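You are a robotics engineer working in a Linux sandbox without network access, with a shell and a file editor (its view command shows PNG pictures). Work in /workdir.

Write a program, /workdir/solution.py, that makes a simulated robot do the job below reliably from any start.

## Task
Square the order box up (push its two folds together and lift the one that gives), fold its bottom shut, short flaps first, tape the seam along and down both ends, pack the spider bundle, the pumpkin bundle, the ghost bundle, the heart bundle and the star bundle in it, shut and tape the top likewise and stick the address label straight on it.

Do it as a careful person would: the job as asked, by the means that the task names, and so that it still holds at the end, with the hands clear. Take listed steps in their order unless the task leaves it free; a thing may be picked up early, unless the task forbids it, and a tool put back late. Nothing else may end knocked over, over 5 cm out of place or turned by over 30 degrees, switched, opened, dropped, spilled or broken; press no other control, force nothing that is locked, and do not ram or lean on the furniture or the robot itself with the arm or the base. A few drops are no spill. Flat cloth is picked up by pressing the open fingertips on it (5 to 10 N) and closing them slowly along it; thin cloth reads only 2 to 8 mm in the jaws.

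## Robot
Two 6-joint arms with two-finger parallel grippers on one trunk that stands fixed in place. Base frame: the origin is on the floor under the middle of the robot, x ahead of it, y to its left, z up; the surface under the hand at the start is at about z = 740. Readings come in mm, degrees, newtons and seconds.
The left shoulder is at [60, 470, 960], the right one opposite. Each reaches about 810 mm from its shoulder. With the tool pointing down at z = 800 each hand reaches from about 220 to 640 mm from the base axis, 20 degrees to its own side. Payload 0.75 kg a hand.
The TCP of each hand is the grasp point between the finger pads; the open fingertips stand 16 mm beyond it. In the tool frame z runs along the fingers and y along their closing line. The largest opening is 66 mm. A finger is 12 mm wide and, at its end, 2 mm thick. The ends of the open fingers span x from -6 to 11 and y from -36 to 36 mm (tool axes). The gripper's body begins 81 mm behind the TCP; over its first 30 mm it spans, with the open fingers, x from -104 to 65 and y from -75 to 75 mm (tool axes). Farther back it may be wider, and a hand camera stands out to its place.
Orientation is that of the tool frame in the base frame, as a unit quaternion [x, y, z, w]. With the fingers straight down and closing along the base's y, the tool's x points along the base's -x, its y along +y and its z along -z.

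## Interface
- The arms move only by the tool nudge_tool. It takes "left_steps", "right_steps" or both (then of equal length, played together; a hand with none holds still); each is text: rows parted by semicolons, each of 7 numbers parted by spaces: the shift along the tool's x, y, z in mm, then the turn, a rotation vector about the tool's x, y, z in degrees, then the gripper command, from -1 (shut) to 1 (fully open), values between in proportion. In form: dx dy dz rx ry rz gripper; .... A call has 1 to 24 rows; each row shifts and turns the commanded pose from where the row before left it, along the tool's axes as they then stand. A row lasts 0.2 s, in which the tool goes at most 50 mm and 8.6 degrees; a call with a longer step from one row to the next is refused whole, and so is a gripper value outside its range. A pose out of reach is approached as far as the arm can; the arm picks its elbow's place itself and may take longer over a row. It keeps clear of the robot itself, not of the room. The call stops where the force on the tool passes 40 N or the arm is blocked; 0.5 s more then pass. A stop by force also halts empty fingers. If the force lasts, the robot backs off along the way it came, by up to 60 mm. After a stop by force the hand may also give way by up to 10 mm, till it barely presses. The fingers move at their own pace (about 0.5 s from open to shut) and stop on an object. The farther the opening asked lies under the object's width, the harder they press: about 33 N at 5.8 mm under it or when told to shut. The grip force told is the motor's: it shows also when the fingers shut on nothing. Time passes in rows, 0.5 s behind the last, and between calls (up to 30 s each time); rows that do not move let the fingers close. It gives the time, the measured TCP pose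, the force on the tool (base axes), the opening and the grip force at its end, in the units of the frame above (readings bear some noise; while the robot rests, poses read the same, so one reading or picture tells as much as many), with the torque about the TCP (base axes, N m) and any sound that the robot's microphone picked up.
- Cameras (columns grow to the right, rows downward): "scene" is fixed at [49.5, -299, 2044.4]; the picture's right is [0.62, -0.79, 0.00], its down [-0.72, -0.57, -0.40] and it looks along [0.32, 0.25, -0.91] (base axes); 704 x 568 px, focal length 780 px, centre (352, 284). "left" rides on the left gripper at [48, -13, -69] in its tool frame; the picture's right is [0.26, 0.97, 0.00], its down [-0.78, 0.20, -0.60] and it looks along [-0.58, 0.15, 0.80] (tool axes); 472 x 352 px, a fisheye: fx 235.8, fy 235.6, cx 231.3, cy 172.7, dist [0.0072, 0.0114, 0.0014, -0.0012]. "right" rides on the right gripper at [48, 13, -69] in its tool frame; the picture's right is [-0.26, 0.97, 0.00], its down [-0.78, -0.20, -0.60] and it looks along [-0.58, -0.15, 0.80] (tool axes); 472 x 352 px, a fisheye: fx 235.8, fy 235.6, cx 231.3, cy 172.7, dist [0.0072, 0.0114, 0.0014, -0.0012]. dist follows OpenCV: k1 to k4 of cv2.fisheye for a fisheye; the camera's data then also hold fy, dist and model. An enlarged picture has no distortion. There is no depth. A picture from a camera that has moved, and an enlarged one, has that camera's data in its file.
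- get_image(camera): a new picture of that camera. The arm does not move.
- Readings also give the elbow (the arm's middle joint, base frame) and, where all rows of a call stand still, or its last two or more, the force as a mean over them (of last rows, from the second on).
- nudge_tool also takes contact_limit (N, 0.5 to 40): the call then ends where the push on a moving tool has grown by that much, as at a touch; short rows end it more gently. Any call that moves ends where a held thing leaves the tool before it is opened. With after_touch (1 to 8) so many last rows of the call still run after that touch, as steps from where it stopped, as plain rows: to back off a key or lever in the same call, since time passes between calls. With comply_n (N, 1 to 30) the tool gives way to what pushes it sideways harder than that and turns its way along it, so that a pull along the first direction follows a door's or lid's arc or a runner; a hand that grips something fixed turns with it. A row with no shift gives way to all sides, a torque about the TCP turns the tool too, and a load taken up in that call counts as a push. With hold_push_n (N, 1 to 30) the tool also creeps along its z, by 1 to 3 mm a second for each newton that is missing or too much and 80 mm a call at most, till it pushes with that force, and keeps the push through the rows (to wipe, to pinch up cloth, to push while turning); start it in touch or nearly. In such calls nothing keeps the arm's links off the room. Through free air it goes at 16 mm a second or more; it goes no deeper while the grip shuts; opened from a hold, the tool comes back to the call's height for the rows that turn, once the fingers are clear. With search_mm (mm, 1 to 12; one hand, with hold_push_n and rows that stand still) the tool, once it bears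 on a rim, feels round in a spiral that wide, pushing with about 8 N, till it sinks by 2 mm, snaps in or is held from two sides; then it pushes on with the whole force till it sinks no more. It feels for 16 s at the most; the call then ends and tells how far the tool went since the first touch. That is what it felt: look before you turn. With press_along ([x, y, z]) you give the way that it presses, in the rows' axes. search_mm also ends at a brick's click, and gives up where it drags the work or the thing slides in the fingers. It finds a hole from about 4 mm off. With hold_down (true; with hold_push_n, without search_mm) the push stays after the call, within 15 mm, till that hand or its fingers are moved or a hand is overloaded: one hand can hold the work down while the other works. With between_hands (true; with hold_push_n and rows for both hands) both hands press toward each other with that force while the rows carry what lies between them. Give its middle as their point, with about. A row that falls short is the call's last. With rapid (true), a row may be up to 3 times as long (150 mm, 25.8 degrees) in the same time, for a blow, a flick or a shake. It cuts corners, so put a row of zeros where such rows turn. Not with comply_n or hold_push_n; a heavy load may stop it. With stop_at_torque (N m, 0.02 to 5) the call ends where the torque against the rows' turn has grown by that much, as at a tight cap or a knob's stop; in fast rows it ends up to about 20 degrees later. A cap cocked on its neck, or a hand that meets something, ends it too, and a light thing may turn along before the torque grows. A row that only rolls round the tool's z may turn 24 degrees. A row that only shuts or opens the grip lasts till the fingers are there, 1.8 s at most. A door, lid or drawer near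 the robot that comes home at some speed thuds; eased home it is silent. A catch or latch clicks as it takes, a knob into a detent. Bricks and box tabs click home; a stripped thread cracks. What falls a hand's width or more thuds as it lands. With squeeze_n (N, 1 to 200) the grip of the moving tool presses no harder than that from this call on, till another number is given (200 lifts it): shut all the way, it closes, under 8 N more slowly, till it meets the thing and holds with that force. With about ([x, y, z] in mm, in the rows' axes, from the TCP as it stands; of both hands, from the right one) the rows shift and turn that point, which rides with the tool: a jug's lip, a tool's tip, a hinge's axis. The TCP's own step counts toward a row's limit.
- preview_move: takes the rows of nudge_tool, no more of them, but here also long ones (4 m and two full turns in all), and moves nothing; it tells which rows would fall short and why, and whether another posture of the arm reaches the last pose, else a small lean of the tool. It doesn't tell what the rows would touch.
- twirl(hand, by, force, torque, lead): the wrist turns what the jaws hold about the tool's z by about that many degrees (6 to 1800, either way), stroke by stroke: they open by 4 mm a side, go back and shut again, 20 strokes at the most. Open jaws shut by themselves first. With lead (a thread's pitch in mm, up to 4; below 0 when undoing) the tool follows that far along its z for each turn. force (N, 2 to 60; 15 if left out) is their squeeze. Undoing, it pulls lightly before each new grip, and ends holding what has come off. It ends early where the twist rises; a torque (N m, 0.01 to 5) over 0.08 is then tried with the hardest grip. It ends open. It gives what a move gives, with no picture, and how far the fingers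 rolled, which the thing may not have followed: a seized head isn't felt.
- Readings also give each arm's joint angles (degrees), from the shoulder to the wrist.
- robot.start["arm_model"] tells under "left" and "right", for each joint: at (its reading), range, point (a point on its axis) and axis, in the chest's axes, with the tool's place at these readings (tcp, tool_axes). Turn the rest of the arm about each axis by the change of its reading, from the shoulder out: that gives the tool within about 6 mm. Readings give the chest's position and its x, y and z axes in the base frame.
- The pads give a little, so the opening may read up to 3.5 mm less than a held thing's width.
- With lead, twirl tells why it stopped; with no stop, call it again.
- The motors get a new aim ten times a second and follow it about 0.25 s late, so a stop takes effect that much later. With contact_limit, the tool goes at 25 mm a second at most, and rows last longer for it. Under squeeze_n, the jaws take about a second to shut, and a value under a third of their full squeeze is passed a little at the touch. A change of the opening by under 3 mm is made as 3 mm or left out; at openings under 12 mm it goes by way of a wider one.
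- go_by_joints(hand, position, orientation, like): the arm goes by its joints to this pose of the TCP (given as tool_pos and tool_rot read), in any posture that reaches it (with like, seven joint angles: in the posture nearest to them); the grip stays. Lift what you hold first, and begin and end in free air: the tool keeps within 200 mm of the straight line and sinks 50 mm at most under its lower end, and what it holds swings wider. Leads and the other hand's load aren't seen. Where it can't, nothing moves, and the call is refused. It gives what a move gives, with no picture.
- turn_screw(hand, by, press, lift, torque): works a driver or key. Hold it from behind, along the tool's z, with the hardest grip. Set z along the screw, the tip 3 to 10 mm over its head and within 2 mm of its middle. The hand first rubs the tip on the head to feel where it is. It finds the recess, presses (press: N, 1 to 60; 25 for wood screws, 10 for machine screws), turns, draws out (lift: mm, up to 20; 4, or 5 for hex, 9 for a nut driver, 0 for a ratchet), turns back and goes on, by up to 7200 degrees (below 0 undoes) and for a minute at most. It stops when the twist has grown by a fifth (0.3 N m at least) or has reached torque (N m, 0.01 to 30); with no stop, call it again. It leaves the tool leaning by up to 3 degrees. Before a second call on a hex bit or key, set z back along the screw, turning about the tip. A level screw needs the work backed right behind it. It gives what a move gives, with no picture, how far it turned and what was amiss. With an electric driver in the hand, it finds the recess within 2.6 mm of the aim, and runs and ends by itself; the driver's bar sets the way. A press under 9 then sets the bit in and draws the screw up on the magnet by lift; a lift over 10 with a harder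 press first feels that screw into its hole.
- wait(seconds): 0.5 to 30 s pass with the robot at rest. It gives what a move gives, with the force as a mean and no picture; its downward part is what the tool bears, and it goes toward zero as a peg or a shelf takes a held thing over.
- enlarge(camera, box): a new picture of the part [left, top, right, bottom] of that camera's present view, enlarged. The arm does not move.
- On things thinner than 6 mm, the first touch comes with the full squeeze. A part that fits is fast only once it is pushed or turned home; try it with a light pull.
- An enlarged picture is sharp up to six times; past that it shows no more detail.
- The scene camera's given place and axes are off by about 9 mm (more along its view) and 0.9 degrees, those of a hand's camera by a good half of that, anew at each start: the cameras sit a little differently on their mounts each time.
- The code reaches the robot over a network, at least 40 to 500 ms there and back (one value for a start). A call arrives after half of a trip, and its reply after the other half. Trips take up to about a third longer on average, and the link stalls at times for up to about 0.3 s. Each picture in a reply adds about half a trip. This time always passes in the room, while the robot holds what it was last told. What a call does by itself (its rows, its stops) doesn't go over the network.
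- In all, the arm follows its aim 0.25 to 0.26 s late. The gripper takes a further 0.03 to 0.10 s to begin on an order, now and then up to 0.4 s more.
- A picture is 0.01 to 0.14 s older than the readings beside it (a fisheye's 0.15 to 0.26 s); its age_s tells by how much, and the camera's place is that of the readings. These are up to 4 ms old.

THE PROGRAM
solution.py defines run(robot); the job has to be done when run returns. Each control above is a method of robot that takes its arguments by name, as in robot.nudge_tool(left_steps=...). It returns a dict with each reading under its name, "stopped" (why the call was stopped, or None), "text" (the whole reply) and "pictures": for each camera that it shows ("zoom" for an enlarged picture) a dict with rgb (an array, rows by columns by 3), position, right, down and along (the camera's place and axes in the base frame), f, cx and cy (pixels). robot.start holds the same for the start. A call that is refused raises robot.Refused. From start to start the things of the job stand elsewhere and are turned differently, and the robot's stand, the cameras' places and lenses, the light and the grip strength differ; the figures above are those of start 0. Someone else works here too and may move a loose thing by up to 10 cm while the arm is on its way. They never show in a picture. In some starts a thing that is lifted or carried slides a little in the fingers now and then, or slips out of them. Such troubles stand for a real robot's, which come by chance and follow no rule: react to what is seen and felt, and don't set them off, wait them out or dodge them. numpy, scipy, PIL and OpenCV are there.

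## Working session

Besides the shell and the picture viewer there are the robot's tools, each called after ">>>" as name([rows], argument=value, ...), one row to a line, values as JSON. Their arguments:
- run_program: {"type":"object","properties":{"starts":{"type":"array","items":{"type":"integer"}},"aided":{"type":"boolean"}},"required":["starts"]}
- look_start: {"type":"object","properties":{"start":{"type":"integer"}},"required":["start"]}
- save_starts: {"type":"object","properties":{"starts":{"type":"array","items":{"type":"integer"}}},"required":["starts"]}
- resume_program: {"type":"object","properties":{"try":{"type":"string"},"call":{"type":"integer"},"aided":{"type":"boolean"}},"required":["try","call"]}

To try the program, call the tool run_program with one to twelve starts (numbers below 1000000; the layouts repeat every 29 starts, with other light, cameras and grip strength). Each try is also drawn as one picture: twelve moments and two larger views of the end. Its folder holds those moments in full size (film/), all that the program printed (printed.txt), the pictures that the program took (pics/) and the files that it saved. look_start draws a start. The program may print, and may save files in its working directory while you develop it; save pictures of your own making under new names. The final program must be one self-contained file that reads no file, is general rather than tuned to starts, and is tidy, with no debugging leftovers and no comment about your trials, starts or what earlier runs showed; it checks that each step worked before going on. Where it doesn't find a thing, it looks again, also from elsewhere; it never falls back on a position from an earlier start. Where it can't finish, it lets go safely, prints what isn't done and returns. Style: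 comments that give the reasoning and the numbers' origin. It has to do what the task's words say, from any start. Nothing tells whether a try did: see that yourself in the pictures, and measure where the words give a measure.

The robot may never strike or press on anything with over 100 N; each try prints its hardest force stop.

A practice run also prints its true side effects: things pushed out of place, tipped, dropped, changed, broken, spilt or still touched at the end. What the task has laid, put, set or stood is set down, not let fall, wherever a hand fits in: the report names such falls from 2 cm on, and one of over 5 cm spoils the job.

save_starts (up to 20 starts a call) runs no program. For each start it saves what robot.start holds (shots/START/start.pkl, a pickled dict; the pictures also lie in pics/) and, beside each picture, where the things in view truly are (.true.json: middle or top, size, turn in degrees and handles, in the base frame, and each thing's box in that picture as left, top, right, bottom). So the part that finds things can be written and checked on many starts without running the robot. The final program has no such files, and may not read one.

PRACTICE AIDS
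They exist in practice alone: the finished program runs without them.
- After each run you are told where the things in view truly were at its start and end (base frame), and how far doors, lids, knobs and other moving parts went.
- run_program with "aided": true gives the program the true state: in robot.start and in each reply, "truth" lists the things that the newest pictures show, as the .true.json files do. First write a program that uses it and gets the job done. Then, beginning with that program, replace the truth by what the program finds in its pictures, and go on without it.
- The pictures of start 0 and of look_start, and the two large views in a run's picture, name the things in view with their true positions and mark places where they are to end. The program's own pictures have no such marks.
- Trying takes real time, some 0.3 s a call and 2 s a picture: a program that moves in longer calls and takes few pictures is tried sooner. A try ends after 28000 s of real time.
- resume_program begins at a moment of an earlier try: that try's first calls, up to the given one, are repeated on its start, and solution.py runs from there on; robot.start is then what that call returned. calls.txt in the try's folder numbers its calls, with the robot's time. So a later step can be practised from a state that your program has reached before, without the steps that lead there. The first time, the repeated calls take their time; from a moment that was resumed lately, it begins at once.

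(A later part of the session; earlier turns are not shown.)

```bash
cd /workdir && sed -n 112,150p src/2_vision.py; echo ------; cat src/4_things.py
```

```text
def outline_of(solids, view, eye, spacing=8):
    """Sample every edge of the solids, and keep what has solid on one side in the picture and none on the other."""
    rows = []
    for k, half in enumerate(solids.half):
        for a in range(3):
            n = int(2 * half[a] / spacing)
            for signs in itertools.product((-1, 1), repeat=2):
                spot = np.roll(np.column_stack([(np.arange(n) * 2 + 1) / max(n, 1) - 1, np.tile(signs, (n, 1))]), a, axis=1)
                rows.append(np.column_stack([np.full(n, k), np.full(n, a), spot * half]))
    rows = np.vstack(rows)
    solid, axis = rows[:, :2].astype(int).T
    points = Outline(solid, rows[:, 2:], None, None).points(solids)
    pixel = view.pixels(points, eye)
    normal = unit((view.pixels(points + solids.axes[solid, :, axis], eye) - pixel)[:, ::-1] * [1, -1] + 1e-9)
    line = Outline(solid, rows[:, 2:], pixel, normal).only(np.isfinite(view.sample(pixel[None])[0, :, 0]))
    if not len(line.solid):
        return line
    probes = line.pixel[:, None] + np.array([-4, -0.4, 0.4, 4])[:, None] * line.normal[:, None]
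    covered = np.isfinite(solids.depth(eye.p, view.rays(probes, eye)))
    inward = (covered == [0, 0, 1, 1]).all(1)
    line.normal[inward] *= -1
    return line.only(inward | (covered == [1, 1, 0, 0]).all(1))


def find_edges(view, line, likeness, reach):
    """Move each outline point along its normal to the nearest step from the thing to something else."""
    s = np.arange(-reach - 3, reach + 3.1, 0.5)
    rgb = view.sample(line.pixel[:, None] + s[:, None] * line.normal[:, None])
    windows = np.lib.stride_tricks.sliding_window_view(rgb, 13, axis=1)
    inner, outer = windows[..., :4].mean(-1), windows[..., -4:].mean(-1)
    step = np.nan_to_num(likeness(inner) - likeness(outer)) > 0.4
    # The edge lies where the colour is halfway between both sides: the area under the profile tells where.
    change = (inner - outer)[..., None]
    share = ((windows - outer[..., None]) * change).sum(2) / ((change ** 2).sum(2) + 1e-6)
    off = np.nan_to_num(share.sum(-1) / 2 - 3.25, nan=9)
    cost = np.where(step & (np.abs(off) < 0.6), np.abs(s[6:-6] + off), np.inf)
    rows, best = np.arange(len(cost)), cost.argmin(1)
    found = line._replace(pixel=line.pixel + (s[6:-6][best] + off[rows, best])[:, None] * line.normal)
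    return found.only(np.isfinite(cost[rows, best]))
------
# ---------------------------------------------------------------- the things on the table

def block(low, high):
    low, high = np.array(low, float), np.array(high, float)
    return (low + high) / 2, np.eye(3), (high - low) / 2


def standing(x, y, size, turns=(0,)):
    """Cuboids on the table, about (x, y) in a thing's own axes. Several turned ones make a drum."""
    return [(np.array([x, y, TABLE + size[2] / 2]), spin(2, deg), np.array(size) / 2) for deg in turns]


# Sizes as measured in the pictures, each in the thing's own level axes.
FLAT_BOX = Solids.of(standing(HALF_WIDE, 0, (370, 240, 12)))
BOARD = Solids.of(standing(0, 0, (190, 280, 13)))
BUNDLE_ZONE = Solids.of(standing(0, 0, (160, 256, 44)))
# The gun lies on its side, x from the handle to the roller. It is placed by the middle of its handle.
HANDLE = Solids.of([block((-60, -11, TABLE + 14), (60, 11, TABLE + 44))])
HUB = Solids.of(standing(129, 25.5, (72, 30, 57), (0, 45, 90, 135)))
GUN = HANDLE.plus(Solids.of(standing(129, 25.5, (100, 42, 58), (0, 45, 90, 135)) + standing(205, -20, (85, 55, 58))
                            + standing(65, 15, (50, 50, 58))))
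GUN_MIDDLE = 29.0       # the height of the handle's middle and of the tape's
# From the handle's middle: the roller, the orange parts (roll, roller and the tape between them), and balls round all.
ROLLER, ROLLER_RADIUS = np.array([235.0, -33.5, 0.0]), 12.0
TAPE = Solids.of([([129.5, 26.5, 0], spin(2, deg), (53, 10.5, 24)) for deg in np.arange(0, 180, 22.5)]
                 + [(ROLLER, spin(2, deg), (11.5, 5, 24)) for deg in (0, 45, 90, 135)] + [([202.7, 2.7, 0], spin(2, -61.7), (47, 0.5, 24))])
GUN_BALLS = np.array([[-45, 0, 0, 20], [0, 0, 0, 20], [45, 0, 0, 24], [129, 25.5, 0, 61], [190, -10, 0, 45], [225, -25, 0, 38]], float)
# The label lies on its feeder, x along it from the end that overhangs.
LABEL_HEIGHT = TABLE + 75
LABEL = Solids.of([block((-50, -31, LABEL_HEIGHT - 0.4), (50, 31, LABEL_HEIGHT + 0.4))])
FEEDER = Solids.of(standing(33, 0, (118, 120, 75)))

BOARD_TOP, BUNDLE_HEIGHT = TABLE + 13, 31.0


class Bundle(NamedTuple):
    name: str
    closing: float      # the way in which it is narrow enough for the fingers: 0 along its paper band, 90 across
    length: float       # at right angles to that
    slot: tuple         # its place in the box: column along the long walls, and far (1) or near (-1) row
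    half: tuple         # the right half of its top's outline, as x, y, x, y ...
    only_right: tuple = ()

    @property
    def outline(self):
        half = np.reshape(self.half, (-1, 2))
        return np.vstack([np.reshape(self.half[:-4] + self.only_right + self.half[-4:], (-1, 2)), half[::-1] * [-1, 1]])


BUNDLES = (
    Bundle('spider', 90, 80, (0, 1), (12, -27, 18, -19, 41, -19, 41, -2, 30, 2, 20, 1, 19, 3, 26, 9, 38, 7, 38, 10, 30, 15,
                                          18, 9, 13, 14, 18, 20, 28, 22, 26, 26, 16, 25, 9, 15)),
    Bundle('pumpkin', 0, 62, (1, 1), (14, -30, 15, -25, 28, -18, 28, -2, 23, 9, 16, 16, 5, 18, 2, 30), (21, 20, 21, 26, 16, 23, 7, 23)),
    Bundle('ghost', 0, 65, (-1, 1), (0, -25, 10, -32, 19, -25, 27, -30, 28, -3, 25, -1, 20, 19, 13, 28, 4, 32)),
    Bundle('heart', 90, 61, (1, -1), (0, -27, 4, -20, 23, -20, 23, -3, 29, 4, 30, 14, 24, 23, 16, 26, 9, 25, 0, 17)),
    Bundle('star', 90, 58, (-1, -1), (0, -20, 18, -27, 17, -19, 21, -18, 21, -2, 29, 7, 10, 12, 0, 27)))

PLATE = block((-300, -900, 0), (172, 900, 838))         # the robot's own
FAR_SIDE = block((650, -200, 0), (1500, 1200, 1010))    # where the instruction cards stand
# On long ways the arms also keep above all that lies on the table, which is under 80 mm high.
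ROOM = Solids.of([PLATE, FAR_SIDE, block((172, -1200, 0), (1500, 1200, TABLE + 80))])


def find_flat_box(views):
    plan = Plan(views, [450, -150, TABLE + 8], (640, 900), 3)
    return plan.best_match(card_like(plan.rgb), FLAT_BOX.footprints(), range(-177, 1, 3))


def find_board(views, box):
    """Other boards look much the same, but only this one is crowded with bright things narrower than 60 mm."""
    plan = Plan(views[:1], [450, 170, BOARD_TOP + BUNDLE_HEIGHT], (420, 700), 3)
    ground = cv2.morphologyEx(np.nan_to_num(plan.rgb[..., 0], nan=255), cv2.MORPH_OPEN, np.ones((20, 20)))
    bright = ramp(np.nan_to_num(plan.rgb[..., 0]) / (ground + 8), 1.3, 1.8)
    crowded = cv2.minMaxLoc(cv2.GaussianBlur(bright, (0, 0), 25, borderType=cv2.BORDER_CONSTANT))[3]
    plan = Plan(views, [*plan.point(*crowded)[:2], BOARD_TOP], (480, 480), 3)
    image = np.where(box.distance(plan.points) < 12, 0, board_like(plan.rgb))
    return plan.best_match(image, BOARD.footprints(), range(-180, 0, 3), within=55)


def find_gun(views):
    plan = Plan(views, [430, -450, TABLE + 48], (560, 640), 3)
    return plan.best_match(red_like(plan.rgb), HANDLE.plus(HUB).footprints(), range(-90, 90, 3))


def find_label(views):
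    plan = Plan(views, [600, -330, LABEL_HEIGHT], (400, 560), 2)
    return plan.best_match(paper_like(plan.rgb), LABEL.footprints(), range(-90, 90, 3))


def brightest(plan, channel):
    """Where a colour channel is the brightest within 20 mm, which holds in sun and shadow alike."""
    value = np.nan_to_num(plan.rgb[..., channel])
    near = np.ones((int(40 / plan.mm),) * 2, np.uint8)
    return ramp(value / (cv2.dilate(cv2.GaussianBlur(value, (0, 0), 2 / plan.mm), near) + 5), 0.45, 0.9)


def refine_label(view, near, z):
    """Its place from a rough one; None if it is not there. In blue it stands out from card and tape, too."""
    plan = Plan([view], [*near[:2], z], (190, 190), 0.7)
    place, score = plan.best_match(brightest(plan, 2), LABEL.footprints(), near[2] + np.arange(-15, 15.1, 0.75), rim=4, depth=3)
    log('label', place, '%.2f' % score)
    return place if score > 0.2 else None


def find_bundles(views, bundles, middle, z):
    """Rough places of these bundles, if their tops, bright in red, are at height z. They are much alike, so the surest
    match goes first, and its spot is then closed to the others."""
    plan = Plan(views, [*middle[:2], z], (520, 520), 1.3)
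    image, found, matches = brightest(plan, 0), {}, {}
    while len(found) < len(bundles):
        for bundle in set(bundles) - set(found) - set(matches):
            matches[bundle] = plan.best_match(image, [bundle.outline], range(0, 360, 5), rim=4, depth=4)
        best = max(matches, key=lambda bundle: matches[bundle][1])
        found[best] = matches[best][0]
        log('find', best.name, matches[best])
        image[norm(plan.points[..., :2] - found[best][:2]) < 30] = 0.5
        matches = {bundle: match for bundle, match in matches.items() if norm(match[0][:2] - found[best][:2]) > 45}
    return found


def refine_bundle(view, bundle, near, z):
    """Its place from a rough one; None if it is not there."""
    plan = Plan([view], [*near[:2], z], (140, 140), 0.7)
    place, score = plan.best_match(brightest(plan, 0), [bundle.outline], near[2] + np.arange(-20, 21, 2), rim=4, depth=4)
    log('refine', bundle.name, place, '%.2f' % score)
    return place if score > 0.25 and norm(place[:2] - near[:2]) < 25 else None


def find_table_edge(views):
    """The x at which the table begins: the gap before it is darker all along."""
    plan = Plan(views, [240, 0, TABLE], (240, 1000), 3)
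    shade = np.log(plan.rgb.mean(-1) + 8)
    steps = np.nan_to_num(np.clip(shade[:, 3:] - shade[:, :-3], -0.3, 0.3)).sum(0)
    return plan.point(np.flatnonzero(steps > 0.6 * steps.max())[-1] + 0.5, 0)[0]
```

```bash
cd /workdir && cat src/5_poses.py
```

```text
# ---------------------------------------------------------------- where the hands go, in the box's own terms

class Site(NamedTuple):
    """A point of the box, with u along its long walls (to the robot's right) and e across (away from the robot)."""
    c: np.ndarray
    u: np.ndarray
    e: np.ndarray

    @staticmethod
    def of(place, z):
        return Site(np.array([*place[:2], z]), heading(place[2]), heading(place[2] + 90))

    def at(self, u, e, z):
        return self.c + u * self.u + e * self.e + z * Z


def on_flat_box(place, hand, u, e, lean):
    """Shut fingertips on the flat box. The wrist leans toward its shoulder as far as the reach asks for."""
    spot = Site.of(place, TABLE).at(u, e, 9)
    back = unit(level(SHOULDER[hand] - spot))
    return Pose(spot, frame(leaning((back, lean)), x=back), 0)


def at_folds(flat, out, up, push=0):
    """Shut fingertips at the two folds of the flat box. They lean outward, so that an edge of each, which the
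    fold can turn on, bears on it: flat pads would hold the fold shut."""
    return {'left': Pose(flat.at(-HALF_LONG - out, 0, up[0]), frame(leaning((-flat.u, 27.5)), y=-flat.u), 0, push * flat.u),
            'right': Pose(flat.at(HALF_LONG + 2 * HALF_WIDE + out, 0, up[1]), frame(leaning((flat.u, 26)), y=-flat.u), 0,
                          -push * flat.u)}


def rising_hinge(flat, shear):
    return flat.at(HALF_LONG + 2 * HALF_WIDE * cos(shear), 0, CARD + 2 * HALF_WIDE * sin(shear))


def at_rising_fold(flat, shear):
    """The shut right fingertips at the fold that rises, on its arc about the lower corner."""
    return at_folds(flat, 0, (0, 0))['right'].but(p=rising_hinge(flat, shear))


def astride_fold(flat, shear, lean=30, push=ZERO):
    """The open right fingers about that fold. At a lean of 30 degrees only the outer one touches: it pushes the right
    wall, 18 mm under the top. From 16 degrees down the inner tip bears on the upper wall instead, and can drag it.
    (Both at once would clamp the fold.) Past square the wrist leans toward the robot, for the reach."""
    down, steep = min(OPEN * sin(lean), 18) - CARD, max(shear, 90 - lean)
    outer = rising_hinge(flat, shear) + (CARD - down * cos(steep)) / sin(steep) * flat.u - down * Z
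    R = frame(leaning((flat.u, lean), (-flat.e, np.interp(shear, (96, 125), (0, 20)))), y=-flat.u)
    return Pose(outer + OPEN / 2 * R[:, 1], R, OPEN, push)


def on_upper_flap(middle, rolled, depth, dip, slant):
    """Fingers over and under the lying tube's upper near flap, with the tube rolled by so much toward standing.
    They dip against the flap's plane, and come in at a slant within it."""
    roll = turn(-rolled * middle.u)
    way = turn(-dip * middle.u) @ (middle.e * cos(slant) - middle.u * sin(slant))
    spot = -(LONG_HINGE + FLAP - depth) * middle.e + (HALF_WIDE + CARD / 2) * Z
    return Pose(middle.c + roll @ spot, roll @ frame(way, y=turn(-dip * middle.u) @ -Z))


def standing_up(middle, stand, slant, t):
    """The hand at that flap, the part t of the way from where the tube's middle lies to 40 mm over where it shall stand."""
    site = Site.of(middle + (stand - middle) * t, TABLE + (LONG_HINGE + FLAP - 1.5) * sin(90 * t) + (HALF_WIDE + CARD) * cos(90 * t) + 40)
    return on_upper_flap(site, 90 * t, 30, 12 - 20 * t, slant)


def astride_short_flaps(top, angle, radius):
    """Fingers on both sides of each short flap, both flaps leaning toward the left by that angle."""
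    way = Z * cos(angle) - top.u * sin(angle)
    return {hand: Pose(top.at(-side * (HALF_LONG + CARD / 2), 0, 0) + radius * way, frame(-way, x=-top.e))
            for hand, side in SIDE.items()}


def on_short_flap(top, hand, angle, off=0):
    """A shut fingertip on the outside of a short flap, or so far off it. The hand leans away from the other one and
    toward the robot, which keeps its rail and second camera off the long flaps. The push is the crease's: it bends
    with 16 N mm a degree, and by 35 degrees it has begun to yield."""
    inward = top.u * SIDE[hand]
    radius = np.interp(angle, (60, 110), (50, 40))
    way, face = Z * cos(angle) + inward * sin(angle), Z * sin(angle) - inward * cos(angle)
    force = 0 if off else np.interp(angle, (30, 60, 130), (0, 4, 9))
    return Pose(top.at(-SIDE[hand] * (HALF_LONG + CARD / 2), 28, 0) + radius * way + (5 + off) * face,
                frame(leaning((-inward, np.interp(angle, (0, 40), (35, 17))), (-top.e, 18)), x=-top.e), 0, -force * face)


def between_short_flaps(top, up, gap):
    """Fingers in the gap between the short flaps: opened there, their backs hold both flaps down."""
    return Pose(top.at(0, 3, up), frame(-Z, x=-top.e), gap)


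def over_long_flap(top, hand, angle, up=0, force=0):
    """A shut finger laid from outside over a long flap's edge: the far one for the left hand, the near one for the
    right. Pressed down, its sloping back sends the flap inward, and the push goes into the table instead of tipping
    the light box. Both hands work at the left end, which is the one that the left hand reaches."""
    side, slope, over = SIDE[hand], np.interp(angle, (30, 42), (10, 15)), 22
    along, slant = (-92, 32) if hand == 'left' else (-55, 25)
    ahead = spin(2, slant) @ (-side * top.e)
    way, under = ahead * cos(slope) - Z * sin(slope), -ahead * sin(slope) - Z * cos(slope)
    edge = top.at(along, side * (HALF_WIDE + CARD / 2 - FLAP * sin(angle)), CARD + FLAP * cos(angle) + up)
    return Pose(edge + over * way - (2 + 0.44 * over) * under, frame(way, x=side * np.cross(ahead, Z)), 0, -force * Z)


def on_long_flap(top, hand, angle, off=0, force=0):
    """A shut fingertip on the outside of that flap, or so far off it. It stays on one spot, since rubbing would drag
    the box. The hands face each other, or they would turn the box between them, and they lean apart."""
    out = SIDE[hand] * top.e
    way, face = Z * cos(angle) - out * sin(angle), Z * sin(angle) + out * cos(angle)
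    R = frame(leaning((out, 36), (-top.u, 25) if hand == 'left' else (top.u, 10)), x=-top.u)
    return Pose(top.at(-55, 0, CARD) + (HALF_WIDE + CARD / 2) * out + 55 * way + (5 + off) * face, R, 0, -force * face)


def across_seam(top, up, force=0):
    """The open left fingers on both long flaps, leaning back so that the gun can come near."""
    return Pose(top.at(-20, 0, 8 + up), frame(leaning((-top.u, 42)), x=-Z), OPEN, -force * Z)


def beside_seam(top, up, force=0):
    """The open left fingers on the far long flap, leaning away from the gun's way."""
    return Pose(top.at(-10, 56, 6 + up), frame(leaning((top.e, 38), (-top.u, 15)), x=-top.e), OPEN, -force * Z)


def at_handle(gun, up=0, twist=0):
    """Fingers at the gun's handle, as near to the heavy roll as they fit, and twisted by so much against it."""
    return Pose(Site.of(gun, TABLE + 5).at(32, 0, up), frame(-Z, x=heading(gun[2] + twist)))


def over_gun(gun, twist):
    """The right camera on the gun's handle and roll."""
    pose = at_handle(gun, 190, twist)
    return Pose(pose.p - 20 * pose.R[:, 0], pose.R @ spin(1, 25), 54)


# Lifted, the gun swings in the fingers until its handle lies against the hand: its pose in the tool's axes.
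HANG = 47.5
HANGING = Pose(np.array([-5, 5, -44.0]), np.array([[cos(HANG), 0, sin(HANG)], [0, -1, 0], [sin(HANG), 0, -cos(HANG)]]).T)


def gun_balls(grasp):
    return np.column_stack([grasp.p + GUN_BALLS[:, :3] @ grasp.R.T, GUN_BALLS[:, 3]])


def with_roller(top, grasp, u, z, lean=8, push=(0, 0), skew=(0, 0)):
    """The pose that has the roller's axis at (u, z) from the middle of the shut flaps' surface. The handle stands up
    from it and leans by so much toward the left, which is the way that the gun goes."""
    gun = np.column_stack([top.u * sin(lean) - Z * cos(lean), top.u * cos(lean) + Z * sin(lean), -top.e])
    R = turn(skew[0] * top.u + skew[1] * Z) @ gun @ grasp.R.T
    return Pose(top.at(u, 0, 1.5 * CARD + z) - R @ (grasp.p + grasp.R @ ROLLER), R, 0, push[0] * top.u + push[1] * Z)


def laying_gun(gun, hang, twist):
    """The hand on its arc about the gun's nose, which rests on the table while the gun swings back to level."""
    reach = ROLLER[0] - 32
    return at_handle(gun, reach * sin(hang), twist).moved(reach * (1 - cos(hang)) * heading(gun[2] + twist))


def facing_end(top, hand):
    """The hand's camera on the end wall at its side."""
    out = -SIDE[hand] * top.u
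    return Pose(top.c + (HALF_LONG + 70) * out + 25 * Z, frame(leaning((unit(level(SHOULDER[hand] - top.c)), 8)), x=out), OPEN)


# The box's outer corner from its middle, and the angle of the diagonal to its length.
CORNER = np.array([HALF_LONG, HALF_WIDE]) + CARD
DIAGONAL = yaw_of(CORNER)


def at_corners(site, slope=50, rolled=0, out=0, force=0):
    """Open fingers astride the far left and the near right corner: only the pads have any grip on the card.

    The box is rolled by so much about that diagonal. The hands swing about their fingertips meanwhile, so that they
    slope down to it before the half turn and after it.
    """
    diagonal, way = heading(yaw_of(site.u) - DIAGONAL), heading(yaw_of(site.u) - 50)
    roll, slope = turn(rolled * diagonal), slope * cos(rolled)
    tips = OPEN / 2 * (sin(50) * site.u - cos(50) * site.e) - (4 + out) * way
    return {hand: Pose(site.c - side * (norm(CORNER) * diagonal - roll @ tips),
                       roll @ frame(side * way * cos(slope) - Z * sin(slope), x=Z), OPEN, side * force * diagonal)
            for hand, side in SIDE.items()}


def turning_over(old, new):
    """The way on which the box is lifted from one place, rolled over and landed at another, as (site, slope, rolled).

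    The corners are taken about where it balances, 99 mm up before and 67 mm up after. It rolls where both hands have
    the most play in their joints, and so high that its flaps, which swing 173 mm wide, pass over the things.
    """
    start, high, end = np.r_[old, TABLE + 99], np.array([385, -105, -60, TABLE + 245]), np.r_[new + [0, 0, 2 * DIAGONAL], TABLE + 67]
    path = [(start + (high - start) * [t, t, t, min(1, 2 * t + 0.2)], 0) for t in np.linspace(0, 1, 9)]
    path += [(high, rolled) for rolled in range(10, 181, 10)]
    path += [(high + (end - high) * [t, t, t, 0.8 * t * t], 180) for t in np.linspace(0, 1, 9)[1:]] + [(end, 180)]
    return [(Site.of(at[:3], at[3]), 32 if rolled < 90 else 52, rolled) for at, rolled in path]


# The hand is 169 mm broad across its two cameras and the box 150. So it goes in with its closing line along the box,
# leaning so far toward the small camera that the large one stays above the flaps. It takes a bundle leaning alike.
PACKING_LEAN, GRIP_DEPTH = 24, 13


def at_bundle(site, lean, tilt=0):
    """Fingers that close along u on a bundle whose top is at the site. The wrist leans toward e, and tilts toward u."""
    R = turn(tilt * site.e) @ frame(leaning((site.e, lean)), x=site.e)
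    return Pose(site.at(0, 0, -GRIP_DEPTH), R, OPEN)


def in_slot(place, slot):
    """A bundle's lowest edge 5 mm over the box's floor. At the ends the hand tilts, for its rail to clear the wall."""
    column, row = slot
    tilt = 21 * column * row
    middle = Site.of(place, TABLE + 2 * CARD + 5 + BUNDLE_HEIGHT + 26 * abs(sin(tilt))).at(62 * column, 35 * row, 0)
    return at_bundle(Site.of([*middle[:2], place[2] + 90 + 90 * row], middle[2]), PACKING_LEAN, tilt)


def by_short_flaps(top, up=0):
    """Fingers on both short flaps, to carry the open box. The left flap bends out, toward its far-off arm."""
    return {hand: astride_short_flaps(top, angle, 48 + up)[hand] for hand, angle in (('left', 25), ('right', 0))}


def pinching(label, u, up, slope=25, gap=0):
    """Fingers over and under a label, u from its middle along its length. The slope lifts the rail off what is below."""
    return Pose(label.at(u, 0, up), frame(label.u * cos(slope) - Z * sin(slope), y=Z), gap)


def label_site(top):
    """As the leaflet shows it: along the seam and beside it. The right hand brings it from the right."""
    return Site(top.at(0, 37, 1.5 * CARD), -top.u, -top.e)


def on_label(label, u, e, up=0, force=0):
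    """The shut left fingers, leaning so far that only their slick side rubs on the label."""
    return Pose(label.at(u, e, 2 + up), frame(leaning((label.u, 35)), y=label.u), 0, -force * Z)
```

```bash
cd /workdir && sed -n 1,430p src/6_job.py
```

```text
# ---------------------------------------------------------------- the job

def both(poses):
    """A list of poses for both hands, as a path for each."""
    return {hand: [pair[hand] for pair in poses] for hand in HANDS}


def carried(pose, old, new):
    """Where a pose gets to when what it belongs to slides from one place (x, y, yaw) to another."""
    R = spin(2, new[2] - old[2])
    return pose.but(p=R @ (pose.p - [*old[:2], 0]) + [*new[:2], 0], R=R @ pose.R)


def grid(*ranges):
    return np.array(list(itertools.product(*ranges)), float)


def rim(place, u, e, z=TABLE + 5):
    """Points along a rectangle that spans these ranges of u and e."""
    site, t = Site.of(place, z), np.linspace(0, 1, 11)[:, None]
    corners = [site.at(a, b, 0) for a, b in zip(np.repeat(u, 2), (*e, *e[::-1]))]
    return np.vstack([a + (b - a) * t for a, b in zip(corners, corners[1:] + corners[:1])])


class Job(Motion):
    def __init__(self, robot):
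        super().__init__(robot, Rig())
        self.box = Box()
        self.board = self.gun = self.label = self.table_edge = self.stand = None

    # ------------------------------------------------------------ looking

    @property
    def place(self):
        return self.rig.x[Rig.PART['box']]

    @place.setter
    def place(self, place):
        self.rig.x[Rig.PART['box']] = place

    @property
    def top(self):
        return Site.of(self.place, self.box.middle(self.place)[2] + SHORT_HINGE)

    def things(self):
        return ROOM.plus(self.box.panels(self.place))

    def neighbours(self):
        near = Solids.of([PLATE, FAR_SIDE])
        for solids, place in ((BOARD.plus(BUNDLE_ZONE), self.board), (GUN, self.gun), (FEEDER.plus(LABEL), self.label)):
            near = near.plus(at_place(solids, place))
        return near

    def to(self, **poses):
        for hand, pose in poses.items():
            self.travel(hand, pose, self.things())

    def back_off(self):
        """After a trouble: stop pushing, let go of what the fingers pinch, and draw the empty hands back and up."""
        for hand, arm in self.arm.items():
            if arm.load is None:
                pose = arm.pose.but(gap=min(arm.width + 20, OPEN) if arm.width > 1.5 else 0)
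                back = pose.moved(-20 * pose.R[:, 2] + 5 * Z)
                for goal in (pose, back, back.moved(max(self.top.c[2] + 100 - back.p[2], 0) * Z)):
                    with contextlib.suppress(Trouble):
                        self.go(mm=12, rest=3, touching=True, **{hand: goal})

    def again(self, step, shapes=(), times=3):
        """Try a step until it works. After a failure the box is sought anew, in the shapes that it may now have."""
        for _ in range(times - 1):
            try:
                return step()
            except Trouble as trouble:
                say(f'{trouble}; trying again')
                self.back_off()
                self.find_box(shapes or [{}])
        return step()

    def park(self, *hands):
        """Out to the sides, where the arms hide least from the scene camera."""
        self.to(**{hand: Pose(np.array([270, 660 * SIDE[hand], 1000]), frame(-Z, y=Y), OPEN) for hand in hands})

    def look_from(self, hand, target, distance, **wishes):
        self.to(**{hand: self.vantage(hand, target, distance, self.things(), **wishes)})
        return self.view(hand)

    def look(self, *cameras, **doubts):
        """Fit the box in pictures from these cameras; tells whether it was found."""
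        views = [self.view(camera, self.box.middle(self.place)) for camera in cameras]
        return fit_box(self.rig, self.box, views, **doubts).good

    def see(self, *cameras, **doubts):
        if not self.look(*cameras, **doubts):
            raise Trouble('the box does not look as it should')

    def find_box(self, shapes):
        """Look anew, with the arms out of the way, and take whichever of these shapes of the box fits best."""
        self.park(*HANDS)
        view, found = self.view('scene'), []
        for shape in shapes:
            rig, box = copy.deepcopy((self.rig, self.box))
            vars(box).update(shape)
            view.eye = rig.eye(view)
            fit = fit_box(rig, box, [view], moved=(60, 15), shear=8, flaps=8)
            found.append((fit.good * fit.share, rig.x, rig.covariance, box))
        share, *best = max(found, key=lambda item: item[0])
        if not share:
            raise Trouble('the box is not to be found')
        self.rig.x, self.rig.covariance, self.box = best

    def survey(self):
        self.place = 450, -100, -90
        self.park(*HANDS)
        overview = self.view('scene')
        self.place, score = find_flat_box([overview])
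        self.look('scene', shear=0.1, flaps=0.3, tilt=0.2)
        views = {'scene': [overview]}
        for hand in HANDS:
            views[hand] = [self.look_from(hand, self.box.middle(self.place), distance, wish=wish) for wish, distance in (
                ((50, 60, 90), 420), ((-40, 40, -80), 330), ((0, 90, 0), 380), ((-60, 80, 40), 330))]
            target = np.array([440, 190, 770] if hand == 'left' else [470, -420, 780])
            views[hand].append(self.look_from(hand, target, 400, steep=65))
            self.rig.see_fingers(views[hand])
            for view in views[hand][:4]:
                view.eye = self.rig.eye(view)
                fit_box(self.rig, self.box, [view], shear=0.1, flaps=0.3, tilt=0.2)
            if hand == 'left':
                self.park(hand)
        overview.eye, left, right = self.rig.eye(overview), views['left'][-1], views['right'][-1]
        left.eye, right.eye = self.rig.eye(left), self.rig.eye(right)
        self.table_edge = find_table_edge([overview])
        self.board, a = find_board([overview, left], at_place(FLAT_BOX, self.place))
        self.gun, b = find_gun([overview, right])
        self.label, c = find_label([overview, right])
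        say('edge', self.table_edge, 'board', self.board, 'gun', self.gun, 'label', self.label, 'scores', np.array([score, a, b, c]) * 100)

    # ------------------------------------------------------------ choosing places

    def ease(self, poses, things=None, load=None):
        """How well the hands do at these (hand, pose): degrees to spare in the joints, or mm to the things if fewer."""
        worst = math.inf
        for hand, pose in poses:
            q = self.rig.joints(hand, pose)
            worst = min(worst, ease_of(q))
            if q is not None and things is not None:
                middles, radii = balls(hand, q + self.rig.x[Rig.PART[hand][:6]], pose.gap or 0, load)
                worst = min(worst, (things.distance(middles[:-7]) - radii[:-7]).min())
        return worst

    def room_for_box(self, place, near):
        """How far the standing box would be from its neighbours; its middle also stays well over the table."""
        return min(near.distance(rim(place, (-114, 114), (-79, 79))).min() - 8, (place[0] - self.table_edge - 70) / 2)

    def best_place(self, ease_at, wish, *ranges, stay=False):
        """The place for the standing box where it has room and the hands do best; of good ones, the nearest to a wish.
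        If it may stay, it does so wherever that is nearly as good."""
        near = self.neighbours()

        def score(place):
            return min(self.room_for_box(place, near), 14, ease_at(place, near))

        best, most = None, -math.inf
        for place in sorted(grid(*ranges), key=lambda place: norm(place - wish)):
            far = norm(place - wish) / 30
            if min(self.room_for_box(place, near), 14) - far > most and score(place) - far > most:
                best, most = place, score(place) - far
        if stay and score(self.place) > min(score(best) - 2, 7):
            best = self.place.copy()
        say('place', ease_at.__qualname__.split('.')[1], best, 'room %.0f ease %.0f' % (self.room_for_box(best, near), ease_at(best, near)))
        return best

    def choose_stand(self, z):
        """Where to shut flaps that are hinged at height z. The left hand's reach to the far flap is what limits it."""
        def ease_at(place, near):
            top = Site.of(place, z)
            poses = [(hand, on_short_flap(top, hand, angle, off)) for hand in HANDS for angle, off in ((0, 18), (90, 0), (70, 30))]
            poses += [(hand, on_long_flap(top, hand, angle)) for hand in HANDS for angle in (0, 90)]
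            poses += [('right', between_short_flaps(top, 100, 33))]
            if self.box.lying:
                poses += [('right', on_upper_flap(Site.of(place, TABLE + 140), 90, -10, -8, 0)), *astride_short_flaps(top, 8, 88).items()]
            else:
                poses += by_short_flaps(top, 40).items()
            return self.ease(poses, near)

        return self.best_place(ease_at, [355, -105, -38], range(310, 421, 10), range(-180, -39, 10), range(-56, -20, 7))

    def choose_taping(self):
        """Where to tape. The right hand's reach to the left end, with the gun laid back, is what limits it."""
        def ease_at(place, near):
            top = Site.of(place, self.top.c[2])
            gun = [with_roller(top, HANGING, *point) for point in ((150, 30), (140, -52, -6), (-135, 10, 66), (-135, -52, 66), (-215, -10, 20))]
            hands = [('left', beside_seam(top, 0)), ('left', across_seam(top, 0)), *at_corners(top._replace(c=top.at(0, 0, -35)), out=20).items()]
            return min(self.ease([('right', pose) for pose in gun], near, gun_balls(HANGING)), self.ease(hands, near))

        return self.best_place(ease_at, [375, -110, -28], range(325, 436, 10), range(-180, -49, 10), range(-49, -6, 7), stay=True)

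    def choose_packing(self):
        """Only the left hand reaches the board, and only the right one gets into the box at all the leans needed.
        So the box needs a place on the right, and beside it a spot where the bundles change hands."""
        near, upright = self.neighbours(), Box.upright()

        def box_score(place):
            room = self.room_for_box(place, near)
            poses = [*by_short_flaps(Site.of(place, TABLE + 91)).items()]
            poses += [('right', in_slot(place, bundle.slot).moved(up * Z)) for bundle in BUNDLES for up in (0, 190)]
            return min(room, self.ease(poses)) if room > -10 else room - 50

        def at_spot(hand, spot, flip=0):
            return hand, at_bundle(Site.of(spot + [0, 0, flip], TABLE + BUNDLE_HEIGHT), PACKING_LEAN)

        spots = []
        for spot in grid(range(300, 461, 20), range(-120, 81, 20), range(0, 360, 30)):
            room = min(near.distance(np.array([*spot[:2], TABLE + 5])) - 48, spot[0] - self.table_edge - 50)
            if room > -5:
                poses = [at_spot('right', spot), max((at_spot('left', spot, flip) for flip in (0, 180)), key=lambda pose: self.ease([pose]))]
                spots.append((min(room, self.ease(poses, near)), spot, poses))
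        spots = sorted(spots, key=lambda spot: -spot[0])[:150]
        hands = [[balls(hand, self.rig.joints(hand, pose), OPEN) for hand, pose in poses] for score, _, poses in spots if score > -50]
        middles, radii = (np.array([np.concatenate([hand[k] for hand in pair]) for pair in hands]) for k in (0, 1))

        def with_spot(place):
            score = box_score(place)
            if score < -10:
                return score, place, spots[0][1]
            panels = upright.panels(place)
            free = np.minimum((panels.distance(middles) - radii).min(1) - 8, [
                panels.distance(np.array([*spot[:2], TABLE + 20])) - 50 for _, spot, _ in spots[:len(hands)]])
            scores = np.minimum(free, [spot[0] for spot in spots[:len(hands)]])
            return min(score, scores.max()), place, spots[scores.argmax()][1]

        score, self.packing, self.spot = max(map(with_spot, grid(range(320, 461, 20), range(-290, -149, 20), range(-120, -49, 10))),
                                             key=lambda found: min(found[0], 12) - norm(found[1] - [390, -200, -90]) / 40)
        say('packing', self.packing, self.spot, score)

    def choose_landing(self):
        """Where to land the box that is turned over: at the place for packing, if the hands get there."""
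        def ease_at(place, near):
            path = turning_over(self.place, place)[26:]
            poses = [at_corners(*step) for step in path] + [at_corners(*path[-1], out=35)]
            if not all(self.arm[hand].reaches(*way, degrees=0) for hand, way in both(poses).items()):
                return -50
            carrying = self.ease(by_short_flaps(Site.of(place, TABLE + 91), 30).items())
            return min(self.ease([item for pair in poses[-2:] for item in pair.items()], near) + 11, carrying + 4)

        return self.best_place(ease_at, self.packing, range(320, 461, 20), range(-290, -109, 20), range(-120, -49, 10))

    def flap_slant(self, place):
        """The slant at which the right hand best takes the lying tube by its flap, and how well it does."""
        middle, near = Site.of(place, TABLE + CARD + HALF_WIDE), self.neighbours()
        ease = {slant: self.ease([('right', pose) for pose in (
            on_upper_flap(middle, 0, -20, 12, slant), on_upper_flap(middle, 0, 30, 12, slant),
            *(standing_up(place, self.stand, slant, t) for t in (0.3, 0.6, 1)))], near) for slant in (0, 15, 30)}
        slant = max(ease, key=lambda slant: min(ease[slant], 8) - slant / 100)
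        return slant, ease[slant]

    def way_to_room(self):
        """Places through which the flat box can slide to where the hands do better at it; None if it may stay."""
        near, old = self.neighbours(), self.place.copy()

        def room(place):
            return near.distance(rim(place, (-112, 262), (-122, 122))).min()

        def score(place, floor=-math.inf):
            """The slower tests are left out once it is below the floor."""
            flat, least = Site.of(place, TABLE), 10
            # The left wall leans out over the neighbours while it is bent past square.
            for test in (lambda: (flat.at(HALF_WIDE, 0, 0)[0] - self.table_edge - 100) / 2, lambda: room(place) - 4,
                         lambda: near.distance(rim(place, (-185, -184), (-122, 122), TABLE + 45)).min() - 4,
                         lambda: self.ease([*at_folds(flat, 15, (3, 3)).items(), ('right', astride_fold(flat, 135))], near),
                         lambda: self.flap_slant(place)[1]):
                if least > floor:
                    least = min(least, test())
            return least

        best, most = None, score(old) + 2
        middle = Site.of(old, 0).at(HALF_WIDE, 0, 0)
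        places = [np.array([*(middle + [dx, dy, 0] - HALF_WIDE * heading(yaw))[:2], yaw])
                  for dx, dy, yaw in grid(range(-90, 91, 15), range(-75, 76, 15), range(-126, -73, 6))] if most < 6 else []
        for place in sorted(places, key=lambda place: norm((place - old) * [1, 1, 2])):
            far, way = norm((place - old) * [1, 1, 2]) / 60, np.linspace(old, place, 9)
            worth = score(place, most + far) - far
            if worth > most and min(map(room, way)) > min(room(old) - 1, 3):
                best, most = way, worth
        say('room', old, score(old), None if best is None else (best[-1], score(best[-1])))
        return best

    # ------------------------------------------------------------ squaring

    def make_room(self):
        """Slide the flat box under the fingertips. It slips a little under them, so it may take several goes."""
        for _ in range(4):
            way = self.way_to_room()
            if way is None:
                return

            def worth(hand, u, e, lean):
                poses = [(hand, on_flat_box(place, hand, u, e, lean).moved(up * Z)) for place in way[::4] for up in (0, 90)]
                return min(self.ease(poses), self.ease(poses[::2], self.neighbours()), 7) - lean / 20 - abs(u - HALF_WIDE + 140 * SIDE[hand]) / 60

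            choices = {'left': grid((-85, -20, 50), (0, -95), range(0, 41, 5)), 'right': grid((215,), (0,), range(0, 41, 5))}
            how = {hand: max(choices[hand], key=lambda how: worth(hand, *how)) for hand in HANDS}
            log('leans', how, [worth(hand, *how[hand]) for hand in HANDS])
            paths = {hand: [on_flat_box(place, hand, *how[hand]) for place in way] for hand in HANDS}
            self.to(**{hand: path[0].moved(90 * Z) for hand, path in paths.items()})
            self.see('left', 'right', 'scene', moved=(6, 2), shear=0.1)
            if norm(self.place - way[0]) > 15:
                continue
            self.go(**{hand: path[0].moved(15 * Z) for hand, path in paths.items()})
            self.go(mm=8, touching=True, **{hand: [pose.but(push=-6 * Z) for pose in path] for hand, path in paths.items()})
            self.go(**{hand: [path[-1].moved(up * Z) for up in (5, 90)] for hand, path in paths.items()})
            self.place = way[-1]
            self.see('left', 'right', 'scene', moved=(40, 20), shear=0.1)

    def open_folds(self, seam):
        """Push the folds together and lift the right one, by a tip that high over the table."""
        left, right = self.arm['left'], self.arm['right']
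        self.make_room()
        planned = self.place.copy()
        self.to(**at_folds(Site.of(planned, TABLE), 15, (100, 100)))
        self.see('left', 'right', 'scene', moved=(4, 1), shear=0.1)
        if norm(self.place - planned) > 15:
            raise Trouble('the box has been moved')
        flat = Site.of(self.place, TABLE)
        self.go(**both([at_folds(flat, 15, (up, up)) for up in (80, 12)]))
        # The right tip has to find the seam between two layers of card, so the table's height is felt first.
        self.feel_down(**at_folds(flat, 15, (2, 2)))
        table = np.array([left.pose.p[2], right.pose.p[2]]) - TABLE

        def tips(out, push, lift=0):
            """The left tip stays on the table, where it cannot ride up over its fold."""
            poses = at_folds(flat, out, table + (0, seam + lift), push)
            return {**poses, 'left': poses['left'].but(push=poses['left'].push - 5 * Z)}

        self.go(mm=5, right=tips(12, 0, 5)['right'])
        self.go(mm=4, right=tips(7, 0)['right'])
        self.settle('right')
        self.go(mm=3, touching=True, left=tips(0, 4)['left'])
        self.go(mm=3, touching=True, right=tips(-3, 0)['right'])
        # The creases buckle under some 25 N. The readings are led to 29 N, since the robot stops at 40.
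        push, spans = 10, []
        for lift in (0, 0, 0, 25):
            self.go(mm=3, touching=True, **tips(0, push, lift))
            spans.append(norm(right.pose.p - left.pose.p))
            push += min(0.6 * (29 - (right.force - left.force) @ flat.u / 2), 32 - push, 4 if lift else 10)
        peek()
        self.go(mm=5, touching=True, left=tips(0, push)['left'], right=tips(-6, push, 60)['right'])
        peek()
        # A box that opens is 8 mm shorter from fold to fold by now; one that tilts as a plate is not.
        shorter = spans[2] - norm(right.pose.p - left.pose.p)
        log('span', np.array(spans), shorter)
        self.box.shear = 28
        if shorter < 3 or not self.look('scene', moved=(25, 8), shear=8) or self.box.shear < 15:
            self.box.shear = FLAT
            self.go(mm=6, touching=True, **both([tips(0, 6, 4), tips(15, 0, 4)]))
            raise Trouble('the fold did not give')
        # The walls spring back by 50 degrees, so from 76 they stay far enough open for the fingers to get round the fold.
        flat, stop = Site.of(self.place, TABLE + table[1]), left.pose.but(push=5 * flat.u - 3 * Z)
        arc = [at_rising_fold(flat, shear) for shear in (*np.linspace(min(self.box.shear + 3, 70), 76, 7), *range(68, 19, -8))]
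        self.go(mm=8, touching=True, left=[stop] * len(arc), right=[pose.but(push=4 * unit(stop.p - pose.p)) for pose in arc])
        self.go(mm=10, touching=True, left=stop.but(push=ZERO).moved(10 * (Z - flat.u)), right=arc[-1].moved(25 * flat.u))
        self.box.shear = 25
        self.go(left=left.aim.moved(80 * Z), right=right.aim.moved(70 * Z))

    def bend_walls(self):
        """Swing the walls up, with the left tip as a stop, and on past square to where they meet, 135 degrees."""
        flat = Site.of(self.place, TABLE)
        self.to(left=at_folds(flat, 15, (90, 0))['left'], right=astride_fold(flat, self.box.shear).moved(35 * flat.u + 65 * Z))
        self.see('left', 'right', 'scene', moved=(15, 4), shear=6)
        if self.box.shear < 14:
            raise Trouble('the box has fallen shut')
        flat = Site.of(self.place, TABLE)
        stop = at_folds(flat, 0, (0, 0))['left'].but(push=4 * flat.u - 5 * Z)
        self.go(mm=15, left=at_folds(flat, 12, (12, 0))['left'], right=astride_fold(flat, self.box.shear).moved(30 * flat.u + 6 * Z))
        self.go(mm=5, touching=True, left=[stop.but(push=-5 * Z).moved(-12 * flat.u), stop],
                right=[astride_fold(flat, self.box.shear).moved(out * flat.u + 3 * Z) for out in (15, 0)])
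        arc = [astride_fold(flat, shear, -3 * flat.u - down * Z) for shear, down in zip(np.linspace(self.box.shear, 76, 8), np.linspace(0, 4, 8))]
        self.go(mm=7, touching=True, left=[stop] * len(arc), right=arc)
        peek()
        # The stop has to make way for the left wall. From then on a push downward keeps the box from sliding.
        pinning = -14 * Z - 3 * flat.u
        self.go(mm=7, touching=True, left=stop, right=astride_fold(flat, 79, pinning))
        self.go(mm=12, touching=True, left=[stop.but(push=ZERO).moved(out * flat.u + up * Z) for out, up in ((-12, 10), (-50, 65), (-120, 130))],
                right=[astride_fold(flat, shear, pinning) for shear in (82, 88, 96)])
        peek()
        self.park('left')
        self.go(mm=7, touching=True, right=[astride_fold(flat, shear, -down * Z - on * flat.u)
                                            for shear, down, on in ((105, 13, 2), (115, 10, 1), (125, 8, 0), (135, 8, 0))])
        peek()
        self.go(mm=8, touching=True, right=[astride_fold(flat, shear, -2 * Z) for shear in range(128, 79, -8)])
        self.go(right=[self.arm['right'].aim.but(push=ZERO).moved(out * flat.u + up * Z) for out, up in ((15, 15), (50, 90))])
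        self.box.shear = 84
        self.see('scene', 'right', moved=(40, 10), shear=8)
        if self.box.shear < 70:
            raise Trouble('the box does not stay square')

    def square_up(self):
        seams = itertools.cycle((6.5, 5, 8, 4))

        def attempt():
            if self.box.shear < 14:
                self.open_folds(next(seams))
            self.bend_walls()

        self.again(attempt, [{'shear': shear} for shear in (FLAT, 25, 45, 65, 85)], times=8)

    def stand_up(self):
        """Take the tube by its upper near flap and stand it on its far flaps, at the place where it is to be shut."""
        slant, _ = self.flap_slant(self.place)

        def lying():
            return Site.of(self.place, TABLE + CARD + HALF_WIDE)._replace(c=self.box.middle(self.place))

        def held(middle, depth):
            return on_upper_flap(middle, 0, depth, 12, slant).moved(HALF_WIDE * cos(self.box.shear) * middle.u)

        self.to(right=held(lying(), -35).moved(30 * Z).but(gap=54))
        self.see('right', 'scene', moved=(4, 1))
        self.go(right=held(lying(), -15).moved(6 * Z))
        self.go(mm=10, right=held(lying(), 30))
        self.grip(right=0)
        log('width', self.arm['right'].width)
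        middle = np.r_[lying().c[:2], self.place[2]]
        path = [standing_up(middle, self.stand, slant, t) for t in np.linspace(0, 1, 10)]
        path = [pose.moved(HALF_WIDE * cos(self.box.shear) * heading(yaw)) for pose, yaw in zip(path, np.linspace(middle[2], self.stand[2], 10))]
        self.go(mm=12, deg=4, touching=True, right=path)
        self.go(mm=5, touching=True, right=path[-1].moved(-40 * Z))
        peek()
        self.grip(right=54)
        self.go(mm=12, right=path[-1].moved(20 * Z - 8 * heading(self.stand[2] + 90)))
        self.box.lying, self.place = False, self.stand
```

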